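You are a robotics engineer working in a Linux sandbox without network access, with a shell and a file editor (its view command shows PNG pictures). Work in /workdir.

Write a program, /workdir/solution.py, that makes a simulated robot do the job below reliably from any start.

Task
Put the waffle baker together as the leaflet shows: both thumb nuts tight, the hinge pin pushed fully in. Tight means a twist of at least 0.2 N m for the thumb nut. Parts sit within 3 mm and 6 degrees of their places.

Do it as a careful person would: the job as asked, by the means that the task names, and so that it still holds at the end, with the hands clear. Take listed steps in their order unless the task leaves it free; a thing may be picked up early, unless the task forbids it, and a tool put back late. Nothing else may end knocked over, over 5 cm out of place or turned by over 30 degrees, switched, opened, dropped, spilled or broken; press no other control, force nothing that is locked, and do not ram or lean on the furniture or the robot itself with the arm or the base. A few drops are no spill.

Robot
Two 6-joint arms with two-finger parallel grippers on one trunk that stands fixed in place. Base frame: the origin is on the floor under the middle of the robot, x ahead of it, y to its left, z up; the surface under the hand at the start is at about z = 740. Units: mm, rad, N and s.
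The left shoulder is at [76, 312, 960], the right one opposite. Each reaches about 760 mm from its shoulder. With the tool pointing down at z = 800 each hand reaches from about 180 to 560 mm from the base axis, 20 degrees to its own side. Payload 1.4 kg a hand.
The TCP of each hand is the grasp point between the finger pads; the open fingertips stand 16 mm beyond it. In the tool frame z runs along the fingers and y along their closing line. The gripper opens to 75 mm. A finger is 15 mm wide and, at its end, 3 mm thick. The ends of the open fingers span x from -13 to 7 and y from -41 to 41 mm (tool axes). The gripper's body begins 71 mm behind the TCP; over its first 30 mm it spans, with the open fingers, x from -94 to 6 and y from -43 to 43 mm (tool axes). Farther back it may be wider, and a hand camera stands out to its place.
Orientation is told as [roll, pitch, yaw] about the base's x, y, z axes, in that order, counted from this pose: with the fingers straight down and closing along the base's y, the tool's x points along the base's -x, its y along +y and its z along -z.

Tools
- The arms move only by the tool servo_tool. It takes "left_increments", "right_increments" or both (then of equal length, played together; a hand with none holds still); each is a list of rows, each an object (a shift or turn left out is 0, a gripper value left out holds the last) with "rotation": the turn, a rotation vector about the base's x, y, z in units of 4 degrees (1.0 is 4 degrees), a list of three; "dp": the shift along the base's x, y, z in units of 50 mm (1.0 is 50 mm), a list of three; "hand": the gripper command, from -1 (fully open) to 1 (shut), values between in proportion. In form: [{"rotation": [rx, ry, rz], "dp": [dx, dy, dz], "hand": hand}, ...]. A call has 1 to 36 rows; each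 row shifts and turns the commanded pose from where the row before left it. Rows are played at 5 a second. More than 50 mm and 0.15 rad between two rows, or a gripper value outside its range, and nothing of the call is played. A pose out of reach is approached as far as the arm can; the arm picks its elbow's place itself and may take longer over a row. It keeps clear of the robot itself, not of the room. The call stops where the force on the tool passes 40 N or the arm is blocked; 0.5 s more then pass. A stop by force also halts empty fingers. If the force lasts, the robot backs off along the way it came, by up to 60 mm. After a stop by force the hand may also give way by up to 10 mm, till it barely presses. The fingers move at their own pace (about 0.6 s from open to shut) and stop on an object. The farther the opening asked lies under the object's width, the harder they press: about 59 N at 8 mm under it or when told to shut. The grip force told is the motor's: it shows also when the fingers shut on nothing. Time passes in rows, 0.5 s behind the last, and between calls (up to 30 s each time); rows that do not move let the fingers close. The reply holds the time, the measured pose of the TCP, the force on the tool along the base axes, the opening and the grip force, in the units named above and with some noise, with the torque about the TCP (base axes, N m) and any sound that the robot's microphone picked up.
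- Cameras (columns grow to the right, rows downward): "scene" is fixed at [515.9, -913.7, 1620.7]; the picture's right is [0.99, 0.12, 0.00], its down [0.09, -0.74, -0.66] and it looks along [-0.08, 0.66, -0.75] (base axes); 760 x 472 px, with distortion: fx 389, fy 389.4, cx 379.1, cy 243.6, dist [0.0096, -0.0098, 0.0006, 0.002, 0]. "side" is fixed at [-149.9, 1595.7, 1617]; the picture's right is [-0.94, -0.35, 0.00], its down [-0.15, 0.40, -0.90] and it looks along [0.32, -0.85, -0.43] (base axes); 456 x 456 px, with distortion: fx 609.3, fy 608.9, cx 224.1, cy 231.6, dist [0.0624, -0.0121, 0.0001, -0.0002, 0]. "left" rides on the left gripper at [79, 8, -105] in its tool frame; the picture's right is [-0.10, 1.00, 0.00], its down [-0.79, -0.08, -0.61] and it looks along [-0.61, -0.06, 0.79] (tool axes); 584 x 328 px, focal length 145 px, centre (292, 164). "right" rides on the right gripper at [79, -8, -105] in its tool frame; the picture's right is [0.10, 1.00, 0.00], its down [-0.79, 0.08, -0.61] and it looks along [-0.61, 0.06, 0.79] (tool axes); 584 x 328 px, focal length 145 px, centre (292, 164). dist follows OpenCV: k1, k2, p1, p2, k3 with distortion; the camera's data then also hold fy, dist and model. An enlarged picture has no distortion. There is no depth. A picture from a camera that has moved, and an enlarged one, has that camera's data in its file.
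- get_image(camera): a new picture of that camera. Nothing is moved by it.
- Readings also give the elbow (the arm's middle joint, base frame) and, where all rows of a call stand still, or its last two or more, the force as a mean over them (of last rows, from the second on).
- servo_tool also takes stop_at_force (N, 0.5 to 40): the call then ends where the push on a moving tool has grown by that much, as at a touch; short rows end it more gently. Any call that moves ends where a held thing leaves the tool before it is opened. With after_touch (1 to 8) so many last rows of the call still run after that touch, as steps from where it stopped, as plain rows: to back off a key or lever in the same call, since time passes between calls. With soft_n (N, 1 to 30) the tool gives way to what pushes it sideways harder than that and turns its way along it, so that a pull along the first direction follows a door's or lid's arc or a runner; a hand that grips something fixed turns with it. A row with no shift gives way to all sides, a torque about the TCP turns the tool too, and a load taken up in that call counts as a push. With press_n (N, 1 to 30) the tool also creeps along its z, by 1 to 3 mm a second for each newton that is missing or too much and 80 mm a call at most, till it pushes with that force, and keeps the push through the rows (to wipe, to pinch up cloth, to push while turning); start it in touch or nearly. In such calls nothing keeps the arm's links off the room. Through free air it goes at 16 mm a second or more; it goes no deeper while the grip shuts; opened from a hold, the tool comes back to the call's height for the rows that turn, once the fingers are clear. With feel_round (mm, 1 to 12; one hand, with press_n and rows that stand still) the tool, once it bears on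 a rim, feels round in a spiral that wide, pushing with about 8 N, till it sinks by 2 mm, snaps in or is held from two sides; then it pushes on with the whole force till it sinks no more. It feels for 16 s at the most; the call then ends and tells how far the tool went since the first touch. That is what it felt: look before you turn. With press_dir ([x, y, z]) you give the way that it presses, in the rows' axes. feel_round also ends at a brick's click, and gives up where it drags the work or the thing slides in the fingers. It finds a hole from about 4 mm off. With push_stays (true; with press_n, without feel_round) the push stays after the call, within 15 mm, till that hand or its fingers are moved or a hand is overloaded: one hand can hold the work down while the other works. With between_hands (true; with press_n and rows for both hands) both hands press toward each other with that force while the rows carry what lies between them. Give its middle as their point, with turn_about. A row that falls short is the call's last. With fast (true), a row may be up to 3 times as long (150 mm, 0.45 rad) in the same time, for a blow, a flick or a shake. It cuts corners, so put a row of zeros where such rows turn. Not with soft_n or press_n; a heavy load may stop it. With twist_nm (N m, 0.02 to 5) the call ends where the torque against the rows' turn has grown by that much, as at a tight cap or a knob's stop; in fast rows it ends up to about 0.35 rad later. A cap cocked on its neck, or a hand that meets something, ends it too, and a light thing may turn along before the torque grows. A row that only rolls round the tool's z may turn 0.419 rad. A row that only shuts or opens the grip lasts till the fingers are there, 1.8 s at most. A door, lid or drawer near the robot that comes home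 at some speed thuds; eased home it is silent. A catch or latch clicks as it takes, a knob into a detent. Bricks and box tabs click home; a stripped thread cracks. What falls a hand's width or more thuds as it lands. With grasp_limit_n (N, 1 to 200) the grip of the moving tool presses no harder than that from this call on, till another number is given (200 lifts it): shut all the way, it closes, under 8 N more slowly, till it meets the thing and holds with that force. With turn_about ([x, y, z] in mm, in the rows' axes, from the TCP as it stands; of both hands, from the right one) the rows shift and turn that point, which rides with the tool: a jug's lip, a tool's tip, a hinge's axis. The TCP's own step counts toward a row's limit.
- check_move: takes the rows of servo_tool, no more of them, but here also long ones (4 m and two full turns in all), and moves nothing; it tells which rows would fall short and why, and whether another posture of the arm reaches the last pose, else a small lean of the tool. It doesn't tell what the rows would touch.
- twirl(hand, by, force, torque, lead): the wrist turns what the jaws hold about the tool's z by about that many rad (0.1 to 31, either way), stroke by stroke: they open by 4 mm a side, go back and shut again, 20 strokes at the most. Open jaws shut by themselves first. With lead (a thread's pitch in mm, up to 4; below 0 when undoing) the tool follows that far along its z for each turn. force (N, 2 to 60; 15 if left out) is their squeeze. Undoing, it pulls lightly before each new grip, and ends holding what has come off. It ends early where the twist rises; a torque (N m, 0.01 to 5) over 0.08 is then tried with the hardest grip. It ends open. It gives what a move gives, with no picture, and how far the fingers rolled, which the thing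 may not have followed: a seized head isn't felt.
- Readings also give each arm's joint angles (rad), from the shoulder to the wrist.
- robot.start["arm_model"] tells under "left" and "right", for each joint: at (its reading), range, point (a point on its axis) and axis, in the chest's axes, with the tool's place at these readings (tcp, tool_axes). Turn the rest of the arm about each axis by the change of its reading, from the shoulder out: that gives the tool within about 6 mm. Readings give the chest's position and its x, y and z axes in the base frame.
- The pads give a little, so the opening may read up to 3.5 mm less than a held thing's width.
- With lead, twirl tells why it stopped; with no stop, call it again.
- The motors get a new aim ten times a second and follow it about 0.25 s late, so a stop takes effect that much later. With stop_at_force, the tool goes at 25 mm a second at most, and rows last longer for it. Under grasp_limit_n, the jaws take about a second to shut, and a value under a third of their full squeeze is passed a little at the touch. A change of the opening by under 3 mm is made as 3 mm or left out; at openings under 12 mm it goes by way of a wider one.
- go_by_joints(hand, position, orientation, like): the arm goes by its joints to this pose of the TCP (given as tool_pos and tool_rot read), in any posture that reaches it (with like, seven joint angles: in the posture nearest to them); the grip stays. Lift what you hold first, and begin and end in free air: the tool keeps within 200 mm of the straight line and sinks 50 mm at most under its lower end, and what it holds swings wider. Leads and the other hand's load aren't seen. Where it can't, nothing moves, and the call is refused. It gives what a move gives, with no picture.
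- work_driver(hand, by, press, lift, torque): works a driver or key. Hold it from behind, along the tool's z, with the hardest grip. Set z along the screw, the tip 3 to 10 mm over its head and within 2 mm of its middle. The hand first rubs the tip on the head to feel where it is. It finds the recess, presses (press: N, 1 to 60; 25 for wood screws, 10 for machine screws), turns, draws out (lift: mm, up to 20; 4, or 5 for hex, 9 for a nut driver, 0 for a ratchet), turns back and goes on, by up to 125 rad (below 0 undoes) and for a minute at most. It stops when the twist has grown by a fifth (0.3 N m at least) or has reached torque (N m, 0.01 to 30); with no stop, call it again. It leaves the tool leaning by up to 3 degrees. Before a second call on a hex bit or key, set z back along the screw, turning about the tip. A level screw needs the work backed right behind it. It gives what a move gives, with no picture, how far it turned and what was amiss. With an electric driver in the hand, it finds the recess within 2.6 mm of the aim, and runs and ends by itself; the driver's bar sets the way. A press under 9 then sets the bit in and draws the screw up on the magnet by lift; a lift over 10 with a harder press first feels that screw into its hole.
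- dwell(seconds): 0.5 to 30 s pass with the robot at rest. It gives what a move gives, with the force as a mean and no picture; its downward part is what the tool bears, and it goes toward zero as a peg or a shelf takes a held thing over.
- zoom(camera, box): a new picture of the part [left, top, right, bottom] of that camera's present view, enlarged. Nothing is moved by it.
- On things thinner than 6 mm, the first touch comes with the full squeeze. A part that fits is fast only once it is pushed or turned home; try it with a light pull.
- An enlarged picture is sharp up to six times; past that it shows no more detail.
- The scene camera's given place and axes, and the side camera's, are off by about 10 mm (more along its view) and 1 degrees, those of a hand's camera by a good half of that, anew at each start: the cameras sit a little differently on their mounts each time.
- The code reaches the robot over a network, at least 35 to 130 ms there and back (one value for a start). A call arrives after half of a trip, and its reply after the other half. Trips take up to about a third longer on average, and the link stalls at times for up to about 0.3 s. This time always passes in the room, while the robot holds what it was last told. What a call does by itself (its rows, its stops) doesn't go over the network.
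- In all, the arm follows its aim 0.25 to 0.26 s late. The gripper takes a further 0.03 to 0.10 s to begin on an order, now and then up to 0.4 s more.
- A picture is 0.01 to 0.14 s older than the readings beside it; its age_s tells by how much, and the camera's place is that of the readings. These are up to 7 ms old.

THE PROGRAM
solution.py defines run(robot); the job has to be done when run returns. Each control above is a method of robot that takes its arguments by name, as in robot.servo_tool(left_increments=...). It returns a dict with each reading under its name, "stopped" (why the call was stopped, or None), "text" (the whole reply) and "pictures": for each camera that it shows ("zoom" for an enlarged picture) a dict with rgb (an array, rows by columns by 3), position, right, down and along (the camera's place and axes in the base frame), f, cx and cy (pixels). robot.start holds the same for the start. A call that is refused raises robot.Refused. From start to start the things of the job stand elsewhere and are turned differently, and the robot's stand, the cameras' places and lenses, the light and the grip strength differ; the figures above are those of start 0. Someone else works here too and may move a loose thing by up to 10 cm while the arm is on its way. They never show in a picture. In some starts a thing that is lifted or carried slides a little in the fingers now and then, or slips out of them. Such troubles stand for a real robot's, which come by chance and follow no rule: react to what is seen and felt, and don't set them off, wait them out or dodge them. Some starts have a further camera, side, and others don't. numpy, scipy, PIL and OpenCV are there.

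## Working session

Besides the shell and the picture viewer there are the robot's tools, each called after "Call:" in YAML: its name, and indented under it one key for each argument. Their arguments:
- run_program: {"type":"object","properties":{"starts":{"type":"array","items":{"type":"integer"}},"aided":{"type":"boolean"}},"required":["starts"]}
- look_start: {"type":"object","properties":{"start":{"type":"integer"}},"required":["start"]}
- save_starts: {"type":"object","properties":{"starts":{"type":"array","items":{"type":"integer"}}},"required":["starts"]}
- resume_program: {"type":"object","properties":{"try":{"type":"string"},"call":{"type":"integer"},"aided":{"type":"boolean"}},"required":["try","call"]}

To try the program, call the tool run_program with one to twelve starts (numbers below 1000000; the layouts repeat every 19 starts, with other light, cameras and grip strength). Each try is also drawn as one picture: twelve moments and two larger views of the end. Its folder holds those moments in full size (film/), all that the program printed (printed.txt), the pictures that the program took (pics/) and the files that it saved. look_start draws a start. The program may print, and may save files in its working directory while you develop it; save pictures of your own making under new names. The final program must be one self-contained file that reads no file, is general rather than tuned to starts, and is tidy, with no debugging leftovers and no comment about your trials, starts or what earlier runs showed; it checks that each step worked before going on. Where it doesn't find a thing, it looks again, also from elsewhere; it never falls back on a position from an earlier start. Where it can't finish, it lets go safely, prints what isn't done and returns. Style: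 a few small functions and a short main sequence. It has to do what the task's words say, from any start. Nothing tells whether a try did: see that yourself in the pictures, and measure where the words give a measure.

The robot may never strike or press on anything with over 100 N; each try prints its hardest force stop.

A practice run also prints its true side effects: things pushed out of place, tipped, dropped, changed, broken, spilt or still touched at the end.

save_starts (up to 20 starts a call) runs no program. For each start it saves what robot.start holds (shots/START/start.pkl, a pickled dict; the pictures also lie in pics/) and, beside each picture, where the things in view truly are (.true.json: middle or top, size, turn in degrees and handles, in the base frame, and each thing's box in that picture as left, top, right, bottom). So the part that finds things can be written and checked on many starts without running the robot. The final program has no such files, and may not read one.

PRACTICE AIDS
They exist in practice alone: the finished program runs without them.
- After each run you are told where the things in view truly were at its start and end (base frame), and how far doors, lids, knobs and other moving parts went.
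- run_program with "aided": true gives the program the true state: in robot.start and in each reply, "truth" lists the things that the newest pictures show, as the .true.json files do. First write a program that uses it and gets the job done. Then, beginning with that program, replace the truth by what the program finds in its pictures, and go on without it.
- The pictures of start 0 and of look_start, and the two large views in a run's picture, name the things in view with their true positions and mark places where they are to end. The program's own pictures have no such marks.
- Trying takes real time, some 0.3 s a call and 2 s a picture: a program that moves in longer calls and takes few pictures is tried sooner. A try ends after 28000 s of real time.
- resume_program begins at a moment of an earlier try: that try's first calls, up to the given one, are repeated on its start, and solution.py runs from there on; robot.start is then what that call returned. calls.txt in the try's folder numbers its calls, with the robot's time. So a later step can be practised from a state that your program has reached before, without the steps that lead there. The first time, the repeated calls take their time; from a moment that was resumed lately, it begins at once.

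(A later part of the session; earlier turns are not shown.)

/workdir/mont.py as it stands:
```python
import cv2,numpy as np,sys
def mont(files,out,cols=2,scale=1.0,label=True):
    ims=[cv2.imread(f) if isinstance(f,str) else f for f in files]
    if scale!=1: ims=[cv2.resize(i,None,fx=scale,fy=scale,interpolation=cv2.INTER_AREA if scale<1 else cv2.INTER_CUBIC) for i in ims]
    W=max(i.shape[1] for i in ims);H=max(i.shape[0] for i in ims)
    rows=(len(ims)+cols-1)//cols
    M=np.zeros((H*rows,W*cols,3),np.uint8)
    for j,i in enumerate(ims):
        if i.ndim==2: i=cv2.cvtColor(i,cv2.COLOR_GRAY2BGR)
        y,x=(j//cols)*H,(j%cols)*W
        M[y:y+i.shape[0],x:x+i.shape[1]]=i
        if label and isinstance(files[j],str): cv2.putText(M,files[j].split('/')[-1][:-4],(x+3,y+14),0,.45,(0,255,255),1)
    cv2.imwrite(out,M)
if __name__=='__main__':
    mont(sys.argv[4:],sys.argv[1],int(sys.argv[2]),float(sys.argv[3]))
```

```bash
cd /workdir && cat src/85_handling.py src/88_screwing.py src/90_main.py
```

```text
# ---------------------------------------------------------------- handling the parts

def tool_for(part, place):
    """Where the hand must be for the part that it holds to be at this place."""
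    return place @ inv(part.pose) @ part.holder.pose


def gripped(arm, grasps):
    return max(grasps.thickness - 4, EMPTY) < arm.width < grasps.thickness + 3


def misfit(bench, part, seat):
    """How far the part has yet to go along its way in, and how far its marks are out of line."""
    errors = apply(inv(bench.base.pose) @ part.pose, seat.marks) - [apply(goal, seat.marks) for goal in seat.goals]
    return -(errors @ seat.way).mean(), norm(np.cross(errors, seat.way), axis=-1).max(1).min()


def sits(bench, part, seat):
    distance, miss = misfit(bench, part, seat)
    say('SITS', part.name, distance, miss)
    return distance < seat.slack and miss < 4 + 0.1 * seat.slack


def lift(bench, arm, part, seat):
    """Lifts the held part; one that is in its seat is first drawn out of it."""
    distance, miss = misfit(bench, part, seat)
    if distance < seat.depth and miss < 12:
        arm.glide(arm.pose, shift(*bench.base.pose[:3, :3] @ seat.way * (distance - seat.depth - 8)) @ arm.pose, pace=6)
    arm.glide(shift(z=25) @ arm.commanded)


def check_hold(bench, arm, part):
    if arm.width < EMPTY or not look(bench, arm, part):
        raise Trouble(f'the {part.name} has slipped')


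def take(bench, arm, part, grasps, grasp):
    park(bench, arm.other)
    travel(bench, arm, shift(z=45) @ part.pose @ grasp, grasps.opening)
    for height in (24, 20):
        if not look(bench, arm, part):
            raise Trouble(f'the {part.name} is not where it was')
        arm.settle(shift(z=height) @ part.pose @ grasp)
    arm.nudge(gap(arm.pose, part.pose @ grasp), pace=5, stop_at_force=20)
    say('DOWN', e6(inv(part.pose @ grasp) @ arm.pose), arm.force)
    arm.grip(0)
    say('GRIP', arm.width, e6(inv(part.pose @ grasp) @ arm.pose), arm.force)
    if not gripped(arm, grasps):
        raise Trouble(f'the fingers have missed the {part.name}')
    part.expect(part.pose, doubt(2, 3), arm)


def release(bench, arm, holder=None):
    """Takes the load off the fingers, opens them a little and draws them back."""
    arm.play([arm.pose, arm.width + (4.5 if arm.width < 6 else 11)])
    part = bench.load(arm)
    if part:
        part.expect(part.pose, doubt(2, 2), holder)
    arm.glide(shift(z=25) @ arm.commanded @ shift(z=-5), shift(z=45) @ arm.commanded @ shift(z=-15))


def put_down(bench, arm, part, place):
    travel(bench, arm, tool_for(part, shift(z=25) @ place))
    look(bench, arm, part)
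    arm.settle(tool_for(part, shift(z=10) @ place), within=1.5)
    arm.nudge(gap(arm.pose, tool_for(part, shift(z=-3) @ place)), pace=4, stop_at_force=20)
    release(bench, arm)
    lay(bench, part, part.pose)
    look(bench, arm, part)


def post_observer(bench, arm, part, seat):
    """Brings the free hand's camera to the seat, and takes stock of the baker with both cameras."""
    points = np.concatenate([apply(bench.base.pose @ seat.before(out) @ seat.goals[0], seat.marks) for out in (0, seat.depth + 5)])
    travel(bench, arm.other, vantage(bench, arm.other, points, 290, lean=55 if part.name == 'nut' else 35), width=0)
    for mounted in bench.baker(part):
        mounted.loosen(doubt((0.7, 0.7, 0.1), (0.05, 0.05, 0.4)))
    if not any([look(bench, eye, *bench.baker(part)) for eye in (arm, arm.other)]):
        raise Trouble('the base is not where it was')


def watch(bench, arm, part):
    """Sees from two sides how the part stands to the baker. Tells whether it was seen."""
    for wider in (1, 4):
        part.loosen(wider * doubt(0.4, 0.4))
        if any([part in look(bench, eye, *bench.baker(part), part, at=part.frame(18)) for eye in (arm, arm.other)]):
            return True
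    return False


def insert(bench, arm, part, seat, goal):
    """Steers the part into its seat by sight, step by step, and backs off where it catches."""
    way = bench.base.pose[:3, :3] @ seat.way
    for count in range(40):
        seen = watch(bench, arm, part)
        distance, miss = misfit(bench, part, seat)
        if arm.width < EMPTY or not (seen or distance < seat.slack):
            break
        pressed, inside = gap(arm.pose, arm.commanded)[:3] @ way, distance < seat.depth - 1.2
        say('INS', count, 'd', distance, 'miss', miss, 'pressed', pressed, arm.force)
        astray = inside and miss > seat.play + 3.5
        if not astray and (distance < 0.5 or distance < 1.5 and pressed > 2 or distance < seat.slack and pressed > 20):
            return
        if astray or pressed > (25 if part.name == 'pin' else 7):
            wanted = seat.depth + 3
        elif inside:
            wanted = max(distance - min(seat.depth / 3, 14), -2)
            goal = goal @ turn(Z, seat.wiggle * (-1) ** count)
        elif miss > seat.play * (1 + count / 30):
            wanted = np.clip(distance - 0.5, seat.depth + 1, seat.depth + 3 + min(miss, 8))
        else:
            wanted = min(distance - 2.5, seat.depth + 3)
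        step = gap(arm.pose, tool_for(part, bench.base.pose @ seat.before(distance) @ goal))
        arm.nudge(0.7 * step + np.r_[(distance - wanted) * way, 0, 0, 0], pace=20 if inside and seat.wiggle else 4)
    lift(bench, arm, part, seat)
    raise Trouble(f'the {part.name} has not gone in')


def carry(bench, part, seat):
    """Takes the part to its seat, or to a stop on the table on the way there."""
    route = part.route = Route(bench, part, seat)
    arm = route.arm
    say('ROUTE', part.name, arm.side, e6(route.grasp @ DOWN))
    take(bench, arm, part, route.grasps, route.grasp)
    lift(bench, arm, part, seat)
    check_hold(bench, arm, part)
    say('HELD', arm.width, e6(inv(part.pose) @ arm.pose @ inv(route.grasp)))
    goal, stop = route.next_place()
    if goal is None:
        say('STAGE', e6(stop))
        return put_down(bench, arm, part, stop)
    travel(bench, arm, tool_for(part, bench.base.pose @ seat.before(seat.depth + 18) @ goal))
    check_hold(bench, arm, part)
    post_observer(bench, arm, part, seat)
    insert(bench, arm, part, seat, goal)
    release(bench, arm, bench.base)
    if not (watch(bench, arm, part) and sits(bench, part, seat)):
        raise Trouble(f'the {part.name} does not sit')


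# ---------------------------------------------------------------- making the nuts and the pin fast

PITCH, NUT_DOWN = 1.0, 60.2


def nut_height(bench, nut):
    return (inv(bench.base.pose) @ nut.pose)[2, 3]


def widest_stroke(bench, nut, seat):
    """The arm that can turn the nut farthest at one go, and its poses through that turn with the nut right down."""
    centre, found = bench.base.pose @ shift(*seat.goals[0][:2, 3], NUT_DOWN + 13), []
    for arm, lean in itertools.product(bench.arms, range(0, 51, 5)):
        tools = np.array([centre @ turn(Z, degrees * DEG) @ pinch(lean, 8) for degrees in range(168, -170, -7)])
        good = strain(bench, arm, np.array([tools, shift(z=8) @ tools]), nut, 38).max(0) < 0.8
        for ok, run in itertools.groupby(range(len(tools)), good.__getitem__):
            run = list(run)
            spare = max(len(run) - 20, 0) // 2
            found.append((ok * (min(len(run), 20) - lean / 12), arm, tools[run[spare:len(run) - spare]]))
    merit, arm, tools = max(found, key=lambda entry: entry[0])
    if merit <= 0:
        raise Trouble('there is no room to turn the nut')
    return arm, tools


def tighten(bench, nut, seat):
    """Turns the nut down, stroke by stroke, until it stands against a twist well over the one asked for."""
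    arm, tools = widest_stroke(bench, nut, seat)
    say('STROKE', arm.side, len(tools), e6(tools[0] @ DOWN))
    park(bench, arm.other)
    travel(bench, arm, shift(z=30) @ tools[len(tools) // 2], width=38)
    look(bench, arm, *bench.baker())
    arm.glide(shift(z=nut_height(bench, nut) - NUT_DOWN) @ tools[len(tools) // 2], pace=6)
    advance, height, stops = PITCH * 7 * (len(tools) - 1) / 360, nut_height(bench, nut) - NUT_DOWN, 0
    for count in range(int(9 / advance) + 4):
        stroke = list(shift(z=max(height - advance / 2, 0)) @ tools)
        now = np.argmin([norm(gap(arm.pose, tool)[3:]) for tool in stroke])
        if arm.play([38, *stroke[now::-1], 0]) or not gripped(arm, GRASPS['nut'][0]):
            raise Trouble('the fingers have missed the nut')
        stopped = arm.play(stroke[1:], twist_nm=0.5 if stops == 2 else 0.3)
        say('TURN', count, height, stopped, gap(stroke[0], arm.pose)[5] / DEG, arm.width, arm.torque * 100)
        if stops == 2 and height < 1.2:
            return release(bench, arm)
        stops = (stops + 1) % 3 if stopped and 'torque' in (arm.reply['stopped'] or '') else 0
        height -= advance
        if stopped or count % 3 == 2:
            nut.loosen(doubt((0.1, 0.1, 1), 0.1))
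            look(bench, arm, *bench.baker(), at=around(nut.pose[:3, 3], 30))
            height = nut_height(bench, nut) - NUT_DOWN
    release(bench, arm)
    raise Trouble('the nut is not tight')


def is_home(bench, pin, seat):
    """Looks across the pin at the gap between its head and the post."""
    head = pin.pose[:3, 3]
    arm = bench.nearest_arm(head)
    face(bench, arm, head, 220, (heading(bench.base.pose) - np.arctan2(*(head - arm.root)[1::-1])) / DEG)
    seen = look(bench, arm, *bench.baker(), at=pin.frame(30))
    say('HOME', *misfit(bench, pin, seat))
    return pin in seen and misfit(bench, pin, seat)[0] < 1.3


def push_home(bench, pin, seat):
    """Pushes on the pin's head with the shut fingertips, ever harder, until it is seen to lie against the post."""
    head_end = bench.base.pose @ seat.goals @ shift(-10.8)
    tools = np.concatenate([head_end @ turn(Y, -lean * DEG) @ DOWN @ shift(*-FINGER[4]) for lean in (45, 40, 35, 30)])
    costs = np.array([strain(bench, arm, tools, pin, 0) + 0.3 * abs(tools[:, 2, 1]) for arm in bench.arms])
    arm, tool = bench.arms[costs.min(1).argmin()], tools[costs.min(0).argmin()]
    way = bench.base.pose[:3, :3] @ seat.way
    for beyond in (12, 22, 32):
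        out = max(misfit(bench, pin, seat)[0], 0)
        behind = shift(*-(out + 20) * way) @ tool
        park(bench, arm.other)
        travel(bench, arm, shift(z=40) @ behind, width=0)
        look(bench, arm, *bench.baker(), at=pin.frame(30))
        arm.settle(behind)
        arm.nudge(gap(behind, shift(*beyond * way) @ tool), pace=4)
        say('PUSHED', e6(inv(head_end[0]) @ arm.pose @ shift(*FINGER[4])), arm.force)
        arm.glide(behind, shift(z=70) @ behind)
        pin.expect(bench.base.pose @ seat.before(out / 2) @ seat.goals[0], doubt((out / 2 + 3, 0.2, 0.2), 0.3), bench.base)
        if is_home(bench, pin, seat):
            return
    raise Trouble('the pin is not fully in')


# ---------------------------------------------------------------- the job

def let_go(bench):
    """Puts down what is still held, and draws both hands back."""
    for arm in sorted(bench.arms, key=lambda arm: bench.load(arm) is not None):
        part = bench.load(arm)
        if part and arm.width > EMPTY and arm.stops < 2:
            put_down(bench, arm, part, part.route.next_place()[1])
        elif part or arm.pose[2, 3] < TABLE + 120:
            release(bench, arm)
        park(bench, arm)


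def take_stock(bench, part, seat):
    """Finds out anew where the base and the part are."""
    if not look_again(bench, bench.base, doubt((40, 40, 0), (0, 0, 5))):
        raise Trouble('the base is not to be seen')
    last = part.pose if part.known else bench.base.pose
    goal = min(bench.base.pose @ seat.goals, key=lambda goal: norm(gap(goal, last)[3:]))
    if part.known and norm(gap(goal, last)[:2]) < 70:
        for guess in (last, goal):
            part.expect(guess, doubt(2, 2), bench.base)
            if look_again(bench, part, doubt(12, 8)):
                part.expect(part.pose, doubt(1, 1), bench.base if sits(bench, part, seat) else None)
                return
    part.anchor = part.holder = None
    survey(bench, [part], last[:3, 3])


def install(bench, part, seat, fasten=None):
    """Works on one part until it sits and is fast. After a mishap it takes stock and goes on from there."""
    in_doubt = False
    for _ in range(14):
        try:
            if in_doubt or not part.known:
                let_go(bench)
                take_stock(bench, part, seat)
                in_doubt = False
            if not part.known:
                break
            if part.holder is bench.base:
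                return fasten and fasten(bench, part, seat)
            carry(bench, part, seat)
        except (Trouble, bench.robot.Refused) as trouble:
            print(f'Mishap: {trouble}.')
            in_doubt, part.mishaps = True, part.mishaps + 1
    raise Trouble(f'the {part.name} could not be ' + ('fitted' if part.known else 'found'))


def run(robot):
    bench = Bench(robot)
    left_to_do = ['drip ring', 'grid', 'left thumb nut', 'right thumb nut', 'lid', 'hinge pin']
    try:
        for arm in bench.arms:
            park(bench, arm)
            calibrate(bench, arm)
        find_all(bench)
        for step in ((bench.ring, RING_SEAT), (bench.grid, GRID_SEAT), *zip(bench.nuts, NUT_SEATS, [tighten] * 2),
                     (bench.lid, LID_SEAT), (bench.pin, PIN_SEAT, push_home)):
            install(bench, *step)
            say('DONE', left_to_do[0])
            left_to_do.pop(0)
        print('The waffle baker is together.')
    except (Trouble, robot.Refused) as trouble:
        print(f'Giving up, as {trouble}. Not done: {", ".join(left_to_do)}.')
    try:
        let_go(bench)
    except (Trouble, robot.Refused) as trouble:
        print(f'The hands may not be clear: {trouble}.')
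```

```bash
cd /workdir && cat dev/debug.py dev/t10.py dev/full.py dev/repro.py dev/load.py s.sh lg.sh dev/ed.py
```

```text
# ================================================================ development hooks (not in the final program)
import pickle, time, traceback, os
np.set_printoptions(precision=1, suppress=True, linewidth=200)
NAMES={'waffle baker base':'base','drip ring':'ring','waffle grid':'grid','waffle baker lid':'lid','hinge pin':'pin','thumb nut':'nut','small parts board':'board'}
MIDDLE=dict(base=(-16,0,44.5),ring=(0,0,10),grid=(0,0,9),lid=(16,0,30.5),pin=(28,0,0),nut=(0,0,9.5),fingers=(0,0,0),board=(0,0,8))
class DBG: fits=[]; n=0; truth=[]; q=0; t0=time.time(); clock=0; calls=0; bench=None; raw=[]
import re
LOG=open('log.txt','w')
def say(*a):
    t=' '.join(f'{x:.2f}' if isinstance(x,float) else str(x) for x in a);t=re.sub(r'-?0\.(?=[ \]])','0',re.sub(r' +',' ',t).replace('[ ','[')).replace(' ]',']');t=re.sub(r'(\d)\.(?=[ \]])',r'\1',t)
    LOG.write(f'c{DBG.calls} {t}\n');LOG.flush()
_print=print
def print(*a): say('PRINT',*a);_print(*a)
class Spy:
    def __init__(s,r): s.r=r;s.start=r.start;s.Refused=r.Refused
    def __getattr__(s,k):
        def f(**kw):
            r=getattr(s.r,k)(**kw);DBG.calls+=1
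            if k in('zoom','get_image'): DBG.truth=r.get('truth') or []
            DBG.clock=r.get('clock',DBG.clock)
            if r.get('stopped'): say('STOP',r['stopped'][:150])
            if 'short by' in r['text']: say('SHORT',[l for l in r['text'].split('\n') if 'short by' in l])
            if k=='servo_tool':
                for l in r['text'].split('\n'):
                    if l and not l.startswith(('left','right','chest','clock','stopped')): say('TEXT',l,[k for k in r if not k.startswith(('left','right','chest'))])
            return r
        return f
STATES={}
def keep():
    b=DBG.bench
    STATES[DBG.calls]=dict(mean=b.belief.mean.copy(),cov=b.belief.cov.copy(),parts=[(p.anchor,p.holder and (p.holder.side if p.held else 'base')) for p in b.parts],arms=[(a.aim,a.mount) for a in b.arms])
def restore(b,st):
    b.belief.mean[:]=st['mean'];b.belief.cov[:]=st['cov']
    for p,(a,h) in zip(b.parts,st['parts']): p.anchor=a;p.holder=h and getattr(b,h)
    for a,v in zip(b.arms,st['arms']): a.aim,a.mount=v
_rows=Arm.rows
def rows(self,*a,**k): keep();return _rows(self,*a,**k)
Arm.rows=rows
_fit=fit
def fit(view,shape,guess,spread,others=()):
    r=_fit(view,shape,guess,spread,others);DBG.fits=DBG.fits[-1:]+[(r,guess,spread,others)];return r
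_snap=Arm.snap
def snap(self,*a,**k):
    v=_snap(self,*a,**k);DBG.n+=1;v.no=DBG.n;v.im=np.ascontiguousarray(v.rgb[:,:,::-1]).copy();cv2.imwrite(f'o{v.no:03d}.jpg',v.im);return v
Arm.snap=snap
_View=View.__init__
def vinit(self,picture,hands): _View(self,picture,hands);self.args=({k:picture[k] for k in('rgb','f','cx','cy')},hands)
View.__init__=vinit
OBS=[]
def dots(view,shape,place,others,col):
    for p in view.pixels(apply(place,view.edges(shape,place,others)[0])): cv2.circle(view.im,tuple(np.round(p*16).astype(int)),16,col,-1,cv2.LINE_AA,4)
def e6(T): return np.r_[T[:3,3],Rotation.from_matrix(T[:3,:3]).as_euler('xyz',degrees=True)]
_observe=observe
def observe(bench,arm,view,part,*a,**k):
    DBG.fits=[];ok=_observe(bench,arm,view,part,*a,**k);wide=len(DBG.fits)>1 and DBG.fits[1][0][0]>max(DBG.fits[0][0][0],SEEN)+.05;(q,T,left),g,sp,oth=DBG.fits[int(wide)]
    OBS.append(dict(no=view.no,args=view.args,name=part.name,held=bool(part.holder),side=arm.side,q=q,T=T,g=g,sp=sp,cam=arm.camera,oth=[(p.name,w) for p,(_,w) in zip(bench.others(part),oth)]))
    dots(view,part.shape,T,oth,((0,255,0) if not part.held else (255,255,0)) if ok else (0,0,255));cv2.imwrite(f'o{view.no:03d}.jpg',view.im)
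    m=apply(part.pose,MIDDLE[part.name]);tr=[t for t in DBG.truth if NAMES.get(t['name'])==part.name];txt=''
    if tr:
        t=min(tr,key=lambda t:norm(t['centre']-m));txt=f"err {m-t['centre']} tilt {t['tilt']}"
    rel=inv(bench.base.pose)@part.pose if part.name not in('base','fingers') and bench.base.anchor is not None else part.pose
    say(f"o{view.no} {arm.side[0]} {part.name}{'*' if part.held else ''}{' WIDE' if wide else ''} q{q:.2f} n{len(view.edges(part.shape,T,oth)[0])} inn",log(inv(g)@T)*[1,1,1,57,57,57],'at',e6(rel),txt)
    return ok
_Bench=Bench.__init__
def binit(self,robot): _Bench(self,robot);DBG.bench=self
Bench.__init__=binit
def wrap(main):
    def run(robot):
        try: main(Spy(robot))
        except Exception: say(traceback.format_exc());_print('EXC',traceback.format_exc()[-150:])
        keep();pickle.dump(STATES,open('states.pkl','wb'));pickle.dump([dict(o,args=(dict(o['args'][0],rgb=None),o['args'][1])) for o in OBS],open('obs.pkl','wb'));say('cpu',round(time.process_time()),'real',round(time.time()-DBG.t0),'pics',DBG.n,'clock',DBG.clock)
    return run

# practice main: drops a nut on purpose, then recovers it and stands it on a stud
def main(robot):
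    b=Bench(robot)
    for arm in b.arms: park(b,arm);calibrate(b,arm)
    find_all(b)
    rng=np.random.default_rng(int(abs(b.base.pose[1,3])*100))
    for nut,seat in zip(b.nuts,NUT_SEATS):
        try:
            r=nut.route=Route(b,nut,seat);G=GRASPS['nut'][0];ok=np.array([abs(np.arccos(-t[2,2])/DEG-45)<6 and t[2,0]<0 for t in G.tools])
            C=np.array([r.lying(a,G.tools[ok],G,nut.pose[None])[0] for a in b.arms]);r.arm=b.arms[C.min(1).argmin()];r.grasp=G.tools[ok][C.min(0).argmin()]
            if C.min()>3: raise Trouble('no test grasp')
            take(b,r.arm,nut,G,r.grasp);lift(b,r.arm,nut,seat)
            P,c=free_places(b,nut);P=P[(P[:,0,3]>340)&(P[:,1,3]>b.base.pose[1,3]+100)]
            want=shift(z=30)@P[:,None]@spins(30)@turn(Y,rng.choice([55,85,85,110])*DEG)
            hold=inv(nut.pose)@r.arm.pose;spin=turn(Z,-np.arctan2(-hold[0,1],hold[1,1]))
            T=np.concatenate([(want@f@spin@hold).reshape(-1,4,4) for f in spins(180)]);C=strain(b,r.arm,T,nut,42)+rng.random(len(T))*.3
            if C.min()>3: raise Trouble('no test pose')
            travel(b,r.arm,T[C.argmin()]);say('DROP',e6(nut.pose));release(b,r.arm)
        except Trouble as e: say('T',e)
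        nut.mishaps=1;let_go(b);take_stock(b,nut,seat);say('LIES',nut.known and e6(nut.pose))
        try: install(b,nut,seat)
        except Trouble as e: print(e)
    let_go(b)
run=wrap(main)

run=wrap(run)
__name__='x'
exec(open('/workdir/dev/plan.py').read())
def state(run,call):
    l=int(run.split('start')[1])%19;b=setup(l);S=pickle.load(open(f'/workdir/runs/{run}/states.pkl','rb'));st=S[max(k for k in S if k<=call)]
    b.belief.mean[:]=st['mean'];b.belief.cov[:]=st['cov']
    for p,(a,h) in zip(b.parts,st['parts']): p.anchor=a;p.holder=h and getattr(b,h)
    for a,v in zip(b.arms,st['arms']): a.aim,a.mount=v;a.posture=postures(a.root,a.aim);a.reading=a.aim
    return b
import glob,sys,pickle,time
sys.path.insert(0,'/workdir');sys.path.insert(0,'/workdir/dev')
for _f in sorted(glob.glob('/workdir/src/*.py')): exec(compile(open(_f).read(),_f,'exec'))
from mont import mont
from truth import things
np.set_printoptions(precision=2,suppress=True,linewidth=170)
def camT(pic):
    U,_,Vt=np.linalg.svd(np.c_[pic['right'],pic['down'],pic['along']]);return pose(U@Vt,pic['position'])
def draw(view,shape,place,others=(),img=None,col=(0,255,0)):
    P,n=view.edges(shape,place,others)
    im=np.ascontiguousarray(view.rgb[:,:,::-1]) if img is None else img
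    for p in view.pixels(apply(place,P)): cv2.circle(im,tuple(np.round(p*16).astype(int)),14,col,-1,cv2.LINE_AA,4)
    return im
def shapefit(build,par,views,places,args=None,fixed=(),spreads=None,guesses=None,reaches=(5,4,3,3,2.5,2,2,2),lam=.3,per=1):
    """joint fit of shape parameters and poses; `per` consecutive views share a pose"""
    par=dict(par);keys=[k for k in par if k not in fixed];places=[places[i//per*per] for i in range(len(places))];K=len(keys)
    for R in reaches:
        H=np.eye(K)*lam;b=np.zeros(K);back=[];res=[]
        for i0 in range(0,len(views),per):
            T=places[i0];S=inv(spreads[i0]) if spreads else np.diag([.01]*3+[30]*3);t=log(inv(guesses[i0])@T) if guesses else np.zeros(6)
            A=S.copy();B=0;g=-S@t
            for i in range(i0,i0+per):
                v=views[i];a=(args[i],) if args else ()
                sh=build(par,*a);eye=inv(T)[:3,3];Pall=sh.outline(eye)[0];P,n=v.edges(sh,T)
                idx=[np.flatnonzero((Pall==p).all(1))[0] for p in P]
                d,ok=v.offsets(v.pixels(apply(T,P)),n,R);J=v.leverage(T,P,n)
                Jp=np.array([((build({**par,k:par[k]+.01},*a).outline(eye)[0][idx]-P)*J[:,:3]).sum(1)/.01 for k in keys]).T
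                w=ok/(1+(d/(R*.6))**2)**2;res+=list(d[ok])
                A+=J.T@(J*w[:,None]);B=B+J.T@(Jp*w[:,None]);g=g+J.T@(w*d);H+=Jp.T@(Jp*w[:,None]);b+=Jp.T@(w*d)
            A=inv(A);H-=B.T@A@B;b-=B.T@A@g;back+=[(A,B,g)]*per
        x=np.linalg.solve(H,b)
        for k,e in zip(keys,x): par[k]+=e
        places=[T@exp(A@(g-B@x)) for T,(A,B,g) in zip(places,back)]
    print({k:round(float(v),2) for k,v in par.items()},'res',np.median(np.abs(res)).round(2),'sd',np.sqrt(np.diag(inv(H))))
    return par,places
def observations(run,name=None):
    O=pickle.load(open(f'/workdir/runs/{run}/obs.pkl','rb'));Zs=sorted(glob.glob(f'/workdir/runs/{run}/pics/*_zoom.png'),key=lambda f:int(f.split('/')[-1].split('_')[0]))
    for o in O: o['file']=Zs[o['no']-1] if o['no']<=len(Zs) else None;o['run']=run
    return [o for o in O if name in(None,o['name']) and o['file']]
def view_of(o): return View(dict(o['args'][0],rgb=cv2.imread(o['file'])[:,:,::-1]),o['args'][1])
python3 /workdir/sum.py $1 | sed 's/the held thing left the tool/LEFT/g; s/<c[0-9]* the \(left\|right\) hand was stopped on its way.>//g; s/ (\(left\|right\) hand)//g; s/the force on the tool changed by as much as was asked/TOUCH/g; s/(the readings are from after the stop)//g'
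#!/bin/sh
# lg.sh RUN FROM TO [exclude regex]
awk -v a=$2 -v b=$3 '{n=substr($1,2)+0} n>=a&&n<=b' /workdir/runs/$1/log.txt | grep -Ev " (TEXT|${4:-zzz})[ *]" | sed 's/ tilt / t/' | cut -c1-140
def sub(f,a,b):
    import glob
    f=glob.glob(f'/workdir/src/{f}*')[0] if f[0].isdigit() else f
    s=open(f).read();assert s.count(a)==1,(f,a,s.count(a));open(f,'w').write(s.replace(a,b))
```

```bash
cd /workdir && ./lg.sh 029_start31 55 100 'base|board|grid|lid|ring' | head -60
```

```text
c60 o22 l nut q0.34 n90 inn [6.5 -3.2 -0.5 1 0.9 0] at [-143.3 343.6 13.3 -96.8 89.8 18.8] err [2.7 -0.7 0.1] t90
c62 o23 l nut q0.33 n71 inn [6.8 -1.3 -7.1 -1.9 0 0] at [-137.1 356.4 6.4 -1.8 51.2 -155.4] err [6.2 0.1 -0.9] t90
c62 LIES [424 396.9 746.2 -1.8 51 -160]
c62 ROUTE nut left [-12.9 0 15.7 0 60 180]
c64 o24 l nut q0.17 n70 inn [4.4 0.2 -3.7 0.7 0 0] at [-137.1 356.4 6.4 -1.8 51.2 -155.4] err [6.2 0.1 -0.9] t90
c64 PRINT Mishap: the nut is not where it was.
c71 o26 l nut q0.35 n89 inn [9.7 -4.8 -1.3 1.1 1.2 0] at [-142.5 343.8 13.4 -96.7 89.8 18.8] err [2.9 -0.3 0.1] t90
c73 o27 l nut q0.33 n72 inn [5.8 0.1 -8.7 -0.5 0.2 0] at [-137.2 356.7 6.4 -0.5 51.2 -155.4] err [5.3 1 -0.9] t90
c73 ROUTE nut left [-12.3 0 17.1 0 50 180]
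c75 o28 l nut q0.22 n69 inn [-0.5 0.1 -1.3 0.2 0.2 0] at [-137.2 356.7 6.4 -0.5 51.2 -155.4] err [5.3 1 -0.9] t90
c75 PRINT Mishap: the nut is not where it was.
c82 o30 l nut q0.35 n88 inn [5.5 -4 -0.7 -0.5 1 0] at [-143.9 343.6 13.3 -95.2 89.8 20.1] err [2.6 -0.3 0.1] t90
c84 o31 l nut q0.32 n71 inn [4.8 0.1 -7.9 -0.6 0.3 0] at [-138.7 356.8 6.3 -0.6 51.2 -153.2] err [5.1 0.9 -0.9] t90
c84 ROUTE nut left [1.6 0 23 0 10 180]
c86 o32 l nut q0.11 n58 inn [2.7 -2.6 2 -0.2 -0.2 -0.1] at [-138.7 356.8 6.3 -0.6 51.2 -153.2] err [5.1 0.9 -0.9] t90
c86 PRINT Mishap: the nut is not where it was.
c93 o34 l nut q0.34 n89 inn [10.1 -5.5 -1.7 -0.7 1 0] at [-144.1 343.8 13.2 -97.5 89.8 18.1] err [2.6 0 0.1] t90
c95 o35 l nut q0.30 n71 inn [6.2 0.7 -9.6 -0.9 -0.4 0] at [-137.9 356.7 6.3 -0.8 51.2 -153.1] err [6.1 0.8 -0.8] t90
c95 ROUTE nut left [-12.9 0 15.7 0 60 180]
c97 o36 l nut q0.18 n70 inn [5.9 1.5 -6.7 1.4 0.1 0] at [-137.9 356.7 6.3 -0.8 51.2 -153.1] err [6.1 0.8 -0.8] t90
c97 PRINT Mishap: the nut is not where it was.
```

```bash
cd /workdir && ./lg.sh 029_start27 105 200 'base|board|grid|lid|ring' | head -70
```

```text
c105 o49 r nut q0.56 n84 inn [0.6 0.3 -0.1 -0.1 -0.2 0] at [-0.1 99.9 66 -0.1 0.1 23.1] err [6.4 -3.4 0.8] t0
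c105 SITS nut 0.04 0.09
c108 o50 l nut q0.56 n78 inn [0.3 -0.8 0.3 0 0 0] at [-276.5 350.2 -1 -0.1 -0.1 6.2] err [9.3 3.2 0.5] t0
c110 o51 l nut q0.50 n82 inn [0.8 -0.8 -0.5 0 0.2 0] at [-276.3 350.2 -1 -0.1 -0.1 6.2] err [9.5 3.1 0.5] t0
c112 DOWN [-0.7 0.1 -0.5 0 -0.1 -0.1] [-0.4 -0.3 0.8]
c113 GRIP 24.80 [-0.5 0.1 -0.4 0 -0.1 -0.1] [-1.4 0.3 3.8]
c115 DROP [368.9 176.8 771 81.8 44.6 -35.6]
c124 o53 l nut q0.52 n92 inn [0.1 0.5 1.6 -0.3 -0.1 0] at [-203.7 55.3 18.5 179.9 0 35.7] err [5.6 0.1 0.5] t180
c126 o54 l nut q0.48 n67 inn [2.6 -1.2 -6.8 0 0.2 0] at [-204.5 54.1 -0.5 -0.1 -0.1 5.8] err [4.4 -0.9 0.5] t180
c126 LIES [348.4 140.1 740 0 0 0]
c126 ROUTE nut right [-1.2 -4.6 22.5 0 -25 75]
c129 o55 r nut q0.44 n74 inn [-0.9 4 -6.6 -0.2 0.2 0] at [-204.8 54.4 -0.6 -0.1 -0.1 5.8] err [3.9 -0.6 0.4] t180
c132 o56 r nut q0.40 n76 inn [-1 5.1 -3.5 0.1 0.1 0.2] at [-204.9 54.8 -0.6 -0.1 -0.1 5.8] err [3.8 -0.2 0.4] t180
c134 DOWN [0 0.8 0.5 -0.1 0.1 -0.3] [-1.3 -1.8 1.7]
c135 GRIP 24.40 [-0.1 0.5 0.5 0 0.2 0] [1.2 -0.7 0.8]
c137 o57 r nut* q0.32 n44 inn [0.1 2.8 -1.7 0 -0.3 0] at [-206.5 55.1 20.7 -0.3 -0.1 6] err [3.2 0.2 -0.2] t180
c137 HELD 24.40 [-0.2 -0.4 0 -0.2 0.3 0]
c139 o58 r nut* q0.31 n43 inn [0.3 1.6 -1 0.2 -0.1 0] at [-0.2 -99.9 92.6 0.1 0.3 -44.9] err [0.8 -6.1 -2.9] t180
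c141 o59 r nut q0.34 n81 inn [5.9 5.9 -2.8 -0.3 -0.1 0] at [0 100.2 66.1 -0.2 0.1 23.1] err [3.5 -5 0.9] t0
c142 o60 l nut q0.43 n81 inn [1.8 -0.6 -0.9 0.3 -0.1 0] at [-0.1 100 66.1 -0.1 0 23.1] err [4.5 -6 0.8] t0
c143 o61 r nut q0.00 n0 inn [0 0 0 0 0 0] at [-0.1 100 66.1 -0.1 0 23.1] err [4.4 -6.1 0.8] t0
c143 o61 r nut* q0.30 n43 inn [0 0.8 -0.5 0.1 0.2 0] at [-1.7 -96.8 91.1 -0.4 0.4 -44.6] err [-1 -6.6 -4.4] t180
c144 o62 l nut q0.00 n0 inn [0 0 0 0 0 0] at [-0.1 100.1 66.1 -0.1 0 23.1] err [4.5 -6 0.8] t0
c144 o62 l nut* q0.24 n47 inn [-2.4 2 -1 0.2 -0.4 0.1] at [-1.8 -96.8 91.1 -0.4 0.4 -44.6] err [-1 -6.6 -4.3] t180
c144 INS 0 d 25.14 miss 3.67 pressed -1.67 [8.1 4.5 -0.8]
c146 o63 r nut q0.00 n0 inn [0 0 0 0 0 0] at [-0.1 100.1 66.1 -0.1 0 23.1] err [4.5 -6.3 0.8] t0
c146 o63 r nut* q0.30 n43 inn [0.2 0.7 -0.5 0 0 0] at [-1.4 -97.7 79.7 0 0.2 -44.9] err [-0.9 -6.8 -4.8] t179
c147 o64 l nut q0.00 n0 inn [0 0 0 0 0 0] at [-0.1 100.1 66 -0.1 0 23.1] err [4.4 -6.3 0.8] t0
c147 o64 l nut* q0.23 n44 inn [1.2 3.5 -1.9 0.7 0.6 0.1] at [-1.4 -97.7 79.7 0 0.2 -44.9] err [-1.9 -7.9 -4.8] t179
c147 INS 1 d 13.72 miss 2.64 pressed -2.33 [5 3.5 -0.3]
c149 o65 r nut q0.00 n0 inn [0 0 0 0 0 0] at [-0.1 100.1 66 -0.1 0 23.1] err [4.4 -6.3 0.8] t0
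c149 o65 r nut* q0.32 n43 inn [0.2 0.8 -0.6 0.1 -0.2 0] at [-0.9 -97.7 79.2 0.1 0.1 -44.8] err [-0.4 -7 -4.2] t179
c150 o66 l nut q0.00 n0 inn [0 0 0 0 0 0] at [-0.1 100.1 66 -0.1 0 23.1] err [4.3 -6.3 0.8] t0
c150 o66 l nut* q0.22 n43 inn [5.1 4.6 -3 1.6 0 0.1] at [-0.9 -97.7 79.2 0.1 0.1 -44.8] err [-0.4 -7 -4.2] t179
c150 INS 2 d 13.24 miss 2.48 pressed -2.31 [2.3 1.8 -0.2]
c152 o67 r nut q0.00 n0 inn [0 0 0 0 0 0] at [-0.1 100.1 66 -0.1 0 23.1] err [4.3 -6.4 0.8] t0
c152 o67 r nut* q0.31 n43 inn [0 0.5 -0.3 0 0.1 0] at [0.3 -99.2 81.2 0 -0.2 -44.9] err [-0.5 -6.6 -4.3] t179
c153 o68 l nut q0.00 n0 inn [0 0 0 0 0 0] at [-0.1 100.1 66 -0.1 0 23.1] err [4.2 -6.4 0.8] t0
c153 o68 l nut* q0.24 n47 inn [-2.1 1.9 -0.7 0.1 0.1 0.1] at [0.3 -99.2 81.2 0 -0.2 -44.9] err [-1.5 -7.6 -4.3] t179
c153 INS 3 d 15.19 miss 0.88 pressed -0.38 [-6.2 -3.5 -1.7]
c155 o69 r nut q0.00 n0 inn [0 0 0 0 0 0] at [-0.1 100.1 66 -0.1 0 23.1] err [4.2 -6.4 0.8] t0
c155 o69 r nut* q0.29 n44 inn [0.2 0.8 -0.5 0.1 0 0] at [-0.1 -99.6 77.9 -0.2 -0.2 -44.9] err [-0.9 -7 -4.5] t179
c156 o70 l nut q0.00 n0 inn [0 0 0 0 0 0] at [-0.1 100.1 66 -0.1 0 23.1] err [4.1 -6.5 0.8] t0
c156 o70 l nut* q0.27 n49 inn [-3 1.1 -0.8 0.7 0 0] at [1.4 -98.4 76.4 0.1 -0.2 -44.9] err [0.7 -6.2 -6.1] t179
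c156 INS 4 d 10.42 miss 2.10 pressed -0.14 [-3 -2 -1]
c158 o71 r nut q0.00 n0 inn [0 0 0 0 0 0] at [-0.1 100.2 66 -0.1 0 23.1] err [4.2 -6.5 0.8] t0
c158 o71 r nut* q0.28 n44 inn [-0.2 -0.8 0.6 -0.1 0.1 0] at [-0.4 -100.2 73.5 -0.3 -0.1 -44.9] err [0.7 -6.7 -6] t180
c159 o72 l nut q0.00 n0 inn [0 0 0 0 0 0] at [0 100.2 66 -0.1 0 23.1] err [4.1 -6.5 0.8] t0
c159 o72 l nut* q0.21 n53 inn [-5 -1.1 1.3 0 0.3 0] at [-0.4 -100.2 73.5 -0.3 -0.1 -44.9] err [0.7 -6.7 -6] t180
c159 INS 5 d 7.51 miss 0.43 pressed -2.10 [3.4 1.7 -0.6]
c161 o73 r nut q0.00 n0 inn [0 0 0 0 0 0] at [0 100.2 66 -0.1 0 23.1] err [4.1 -6.6 0.8] t0
c161 o73 r nut* q0.26 n44 inn [-0.2 -0.8 0.6 0 0 0] at [0.1 -100.6 71.5 -0.2 0.1 -45] err [1.1 -6.2 -6] t180
c162 o74 l nut q0.00 n0 inn [0 0 0 0 0 0] at [0 100.2 66 -0.1 0 23.1] err [4 -6.6 0.8] t0
c162 o74 l nut* q0.22 n50 inn [-3.7 -0.7 1.1 0.1 -0.2 0] at [0.1 -100.6 71.4 -0.2 0.1 -45] err [1.1 -6.2 -6] t180
c163 o75 r nut q0.00 n0 inn [0 0 0 0 0 0] at [0 100.2 66 -0.1 0 23.1] err [4 -6.6 0.8] t0
c163 o75 r nut* q0.27 n44 inn [-0.2 -0.7 0.5 -0.1 0.1 0] at [0.1 -100.6 71.5 -0.2 0 -45] err [1.1 -6.2 -6] t180
c164 o76 l nut q0.00 n0 inn [0 0 0 0 0 0] at [0 100.1 66 -0.1 0 23.1] err [4 -6.6 0.8] t0
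c164 o76 l nut* q0.21 n48 inn [-3 -0.5 0.8 0.5 0 0] at [0.1 -100.6 71.5 -0.2 0 -45] err [1.1 -6.2 -6] t180
c166 PRINT Mishap: the nut has not gone in.
c169 o77 r nut* q0.35 n43 inn [0 -0.6 0.2 -0.6 -0.1 0] at [-224.7 -4.4 26.9 -0.2 -0.3 5.7] err [0.5 2.1 -5.1] t179
c174 o78 r nut q0.44 n74 inn [1.2 0.3 -4.1 -0.2 0 -0.1] at [-225.2 -5.5 -0.6 -0.1 -0.1 6] err [1.8 1 0.5] t180
c179 o80 l nut q0.47 n92 inn [1.9 5.4 7.7 0.1 -0.2 0] at [-224.8 -9.7 18.5 179.9 0 36.1] err [0.5 0.1 0.5] t180
c181 o81 l nut q0.51 n69 inn [2 -1.3 -6.7 0 -0.1 0] at [-224 -10.5 -0.5 -0.1 -0.1 6.1] err [1 -0.6 0.5] t180
c181 ROUTE nut right [1.2 -4.6 22.5 0 -25 105]
c184 o82 r nut q0.40 n74 inn [-0.1 3.4 -4.9 -0.1 -0.4 0] at [-223.6 -10.3 -0.6 -0.1 -0.1 6.1] err [1.4 -0.4 0.4] t180
c187 o83 r nut q0.37 n76 inn [-2.4 3.7 -3 -0.2 -0.2 0.1] at [-223.9 -9.9 -0.7 -0.1 -0.1 6.1] err [0.9 0 0.4] t180
c189 DOWN [-0.9 0.1 0 0.1 0.3 0.1] [0.4 -1.3 1.2]
c190 GRIP 24.40 [-0.8 0.1 0.1 0.1 0.3 0.3] [-1.5 -2.1 2.9]
c192 o84 r nut* q0.31 n44 inn [-1.3 2.6 -1.9 -0.5 0.3 0] at [-224.4 -10 21.2 -0.7 0.3 6.2] err [0.5 0.1 0.3] t180
c192 HELD 24.40 [0.2 0.2 0.6 0.1 -0.3 -0.3]
```

```bash
cd /workdir && python3 mont.py v/a.png 2 1 runs/029_start31/o022.jpg runs/029_start31/o023.jpg runs/029_start31/o024.jpg runs/029_start31/o028.jpg runs/029_start27/o053.jpg runs/029_start27/o054.jpg runs/029_start27/o055.jpg runs/029_start27/o062.jpg
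```

```text
(no output)
```

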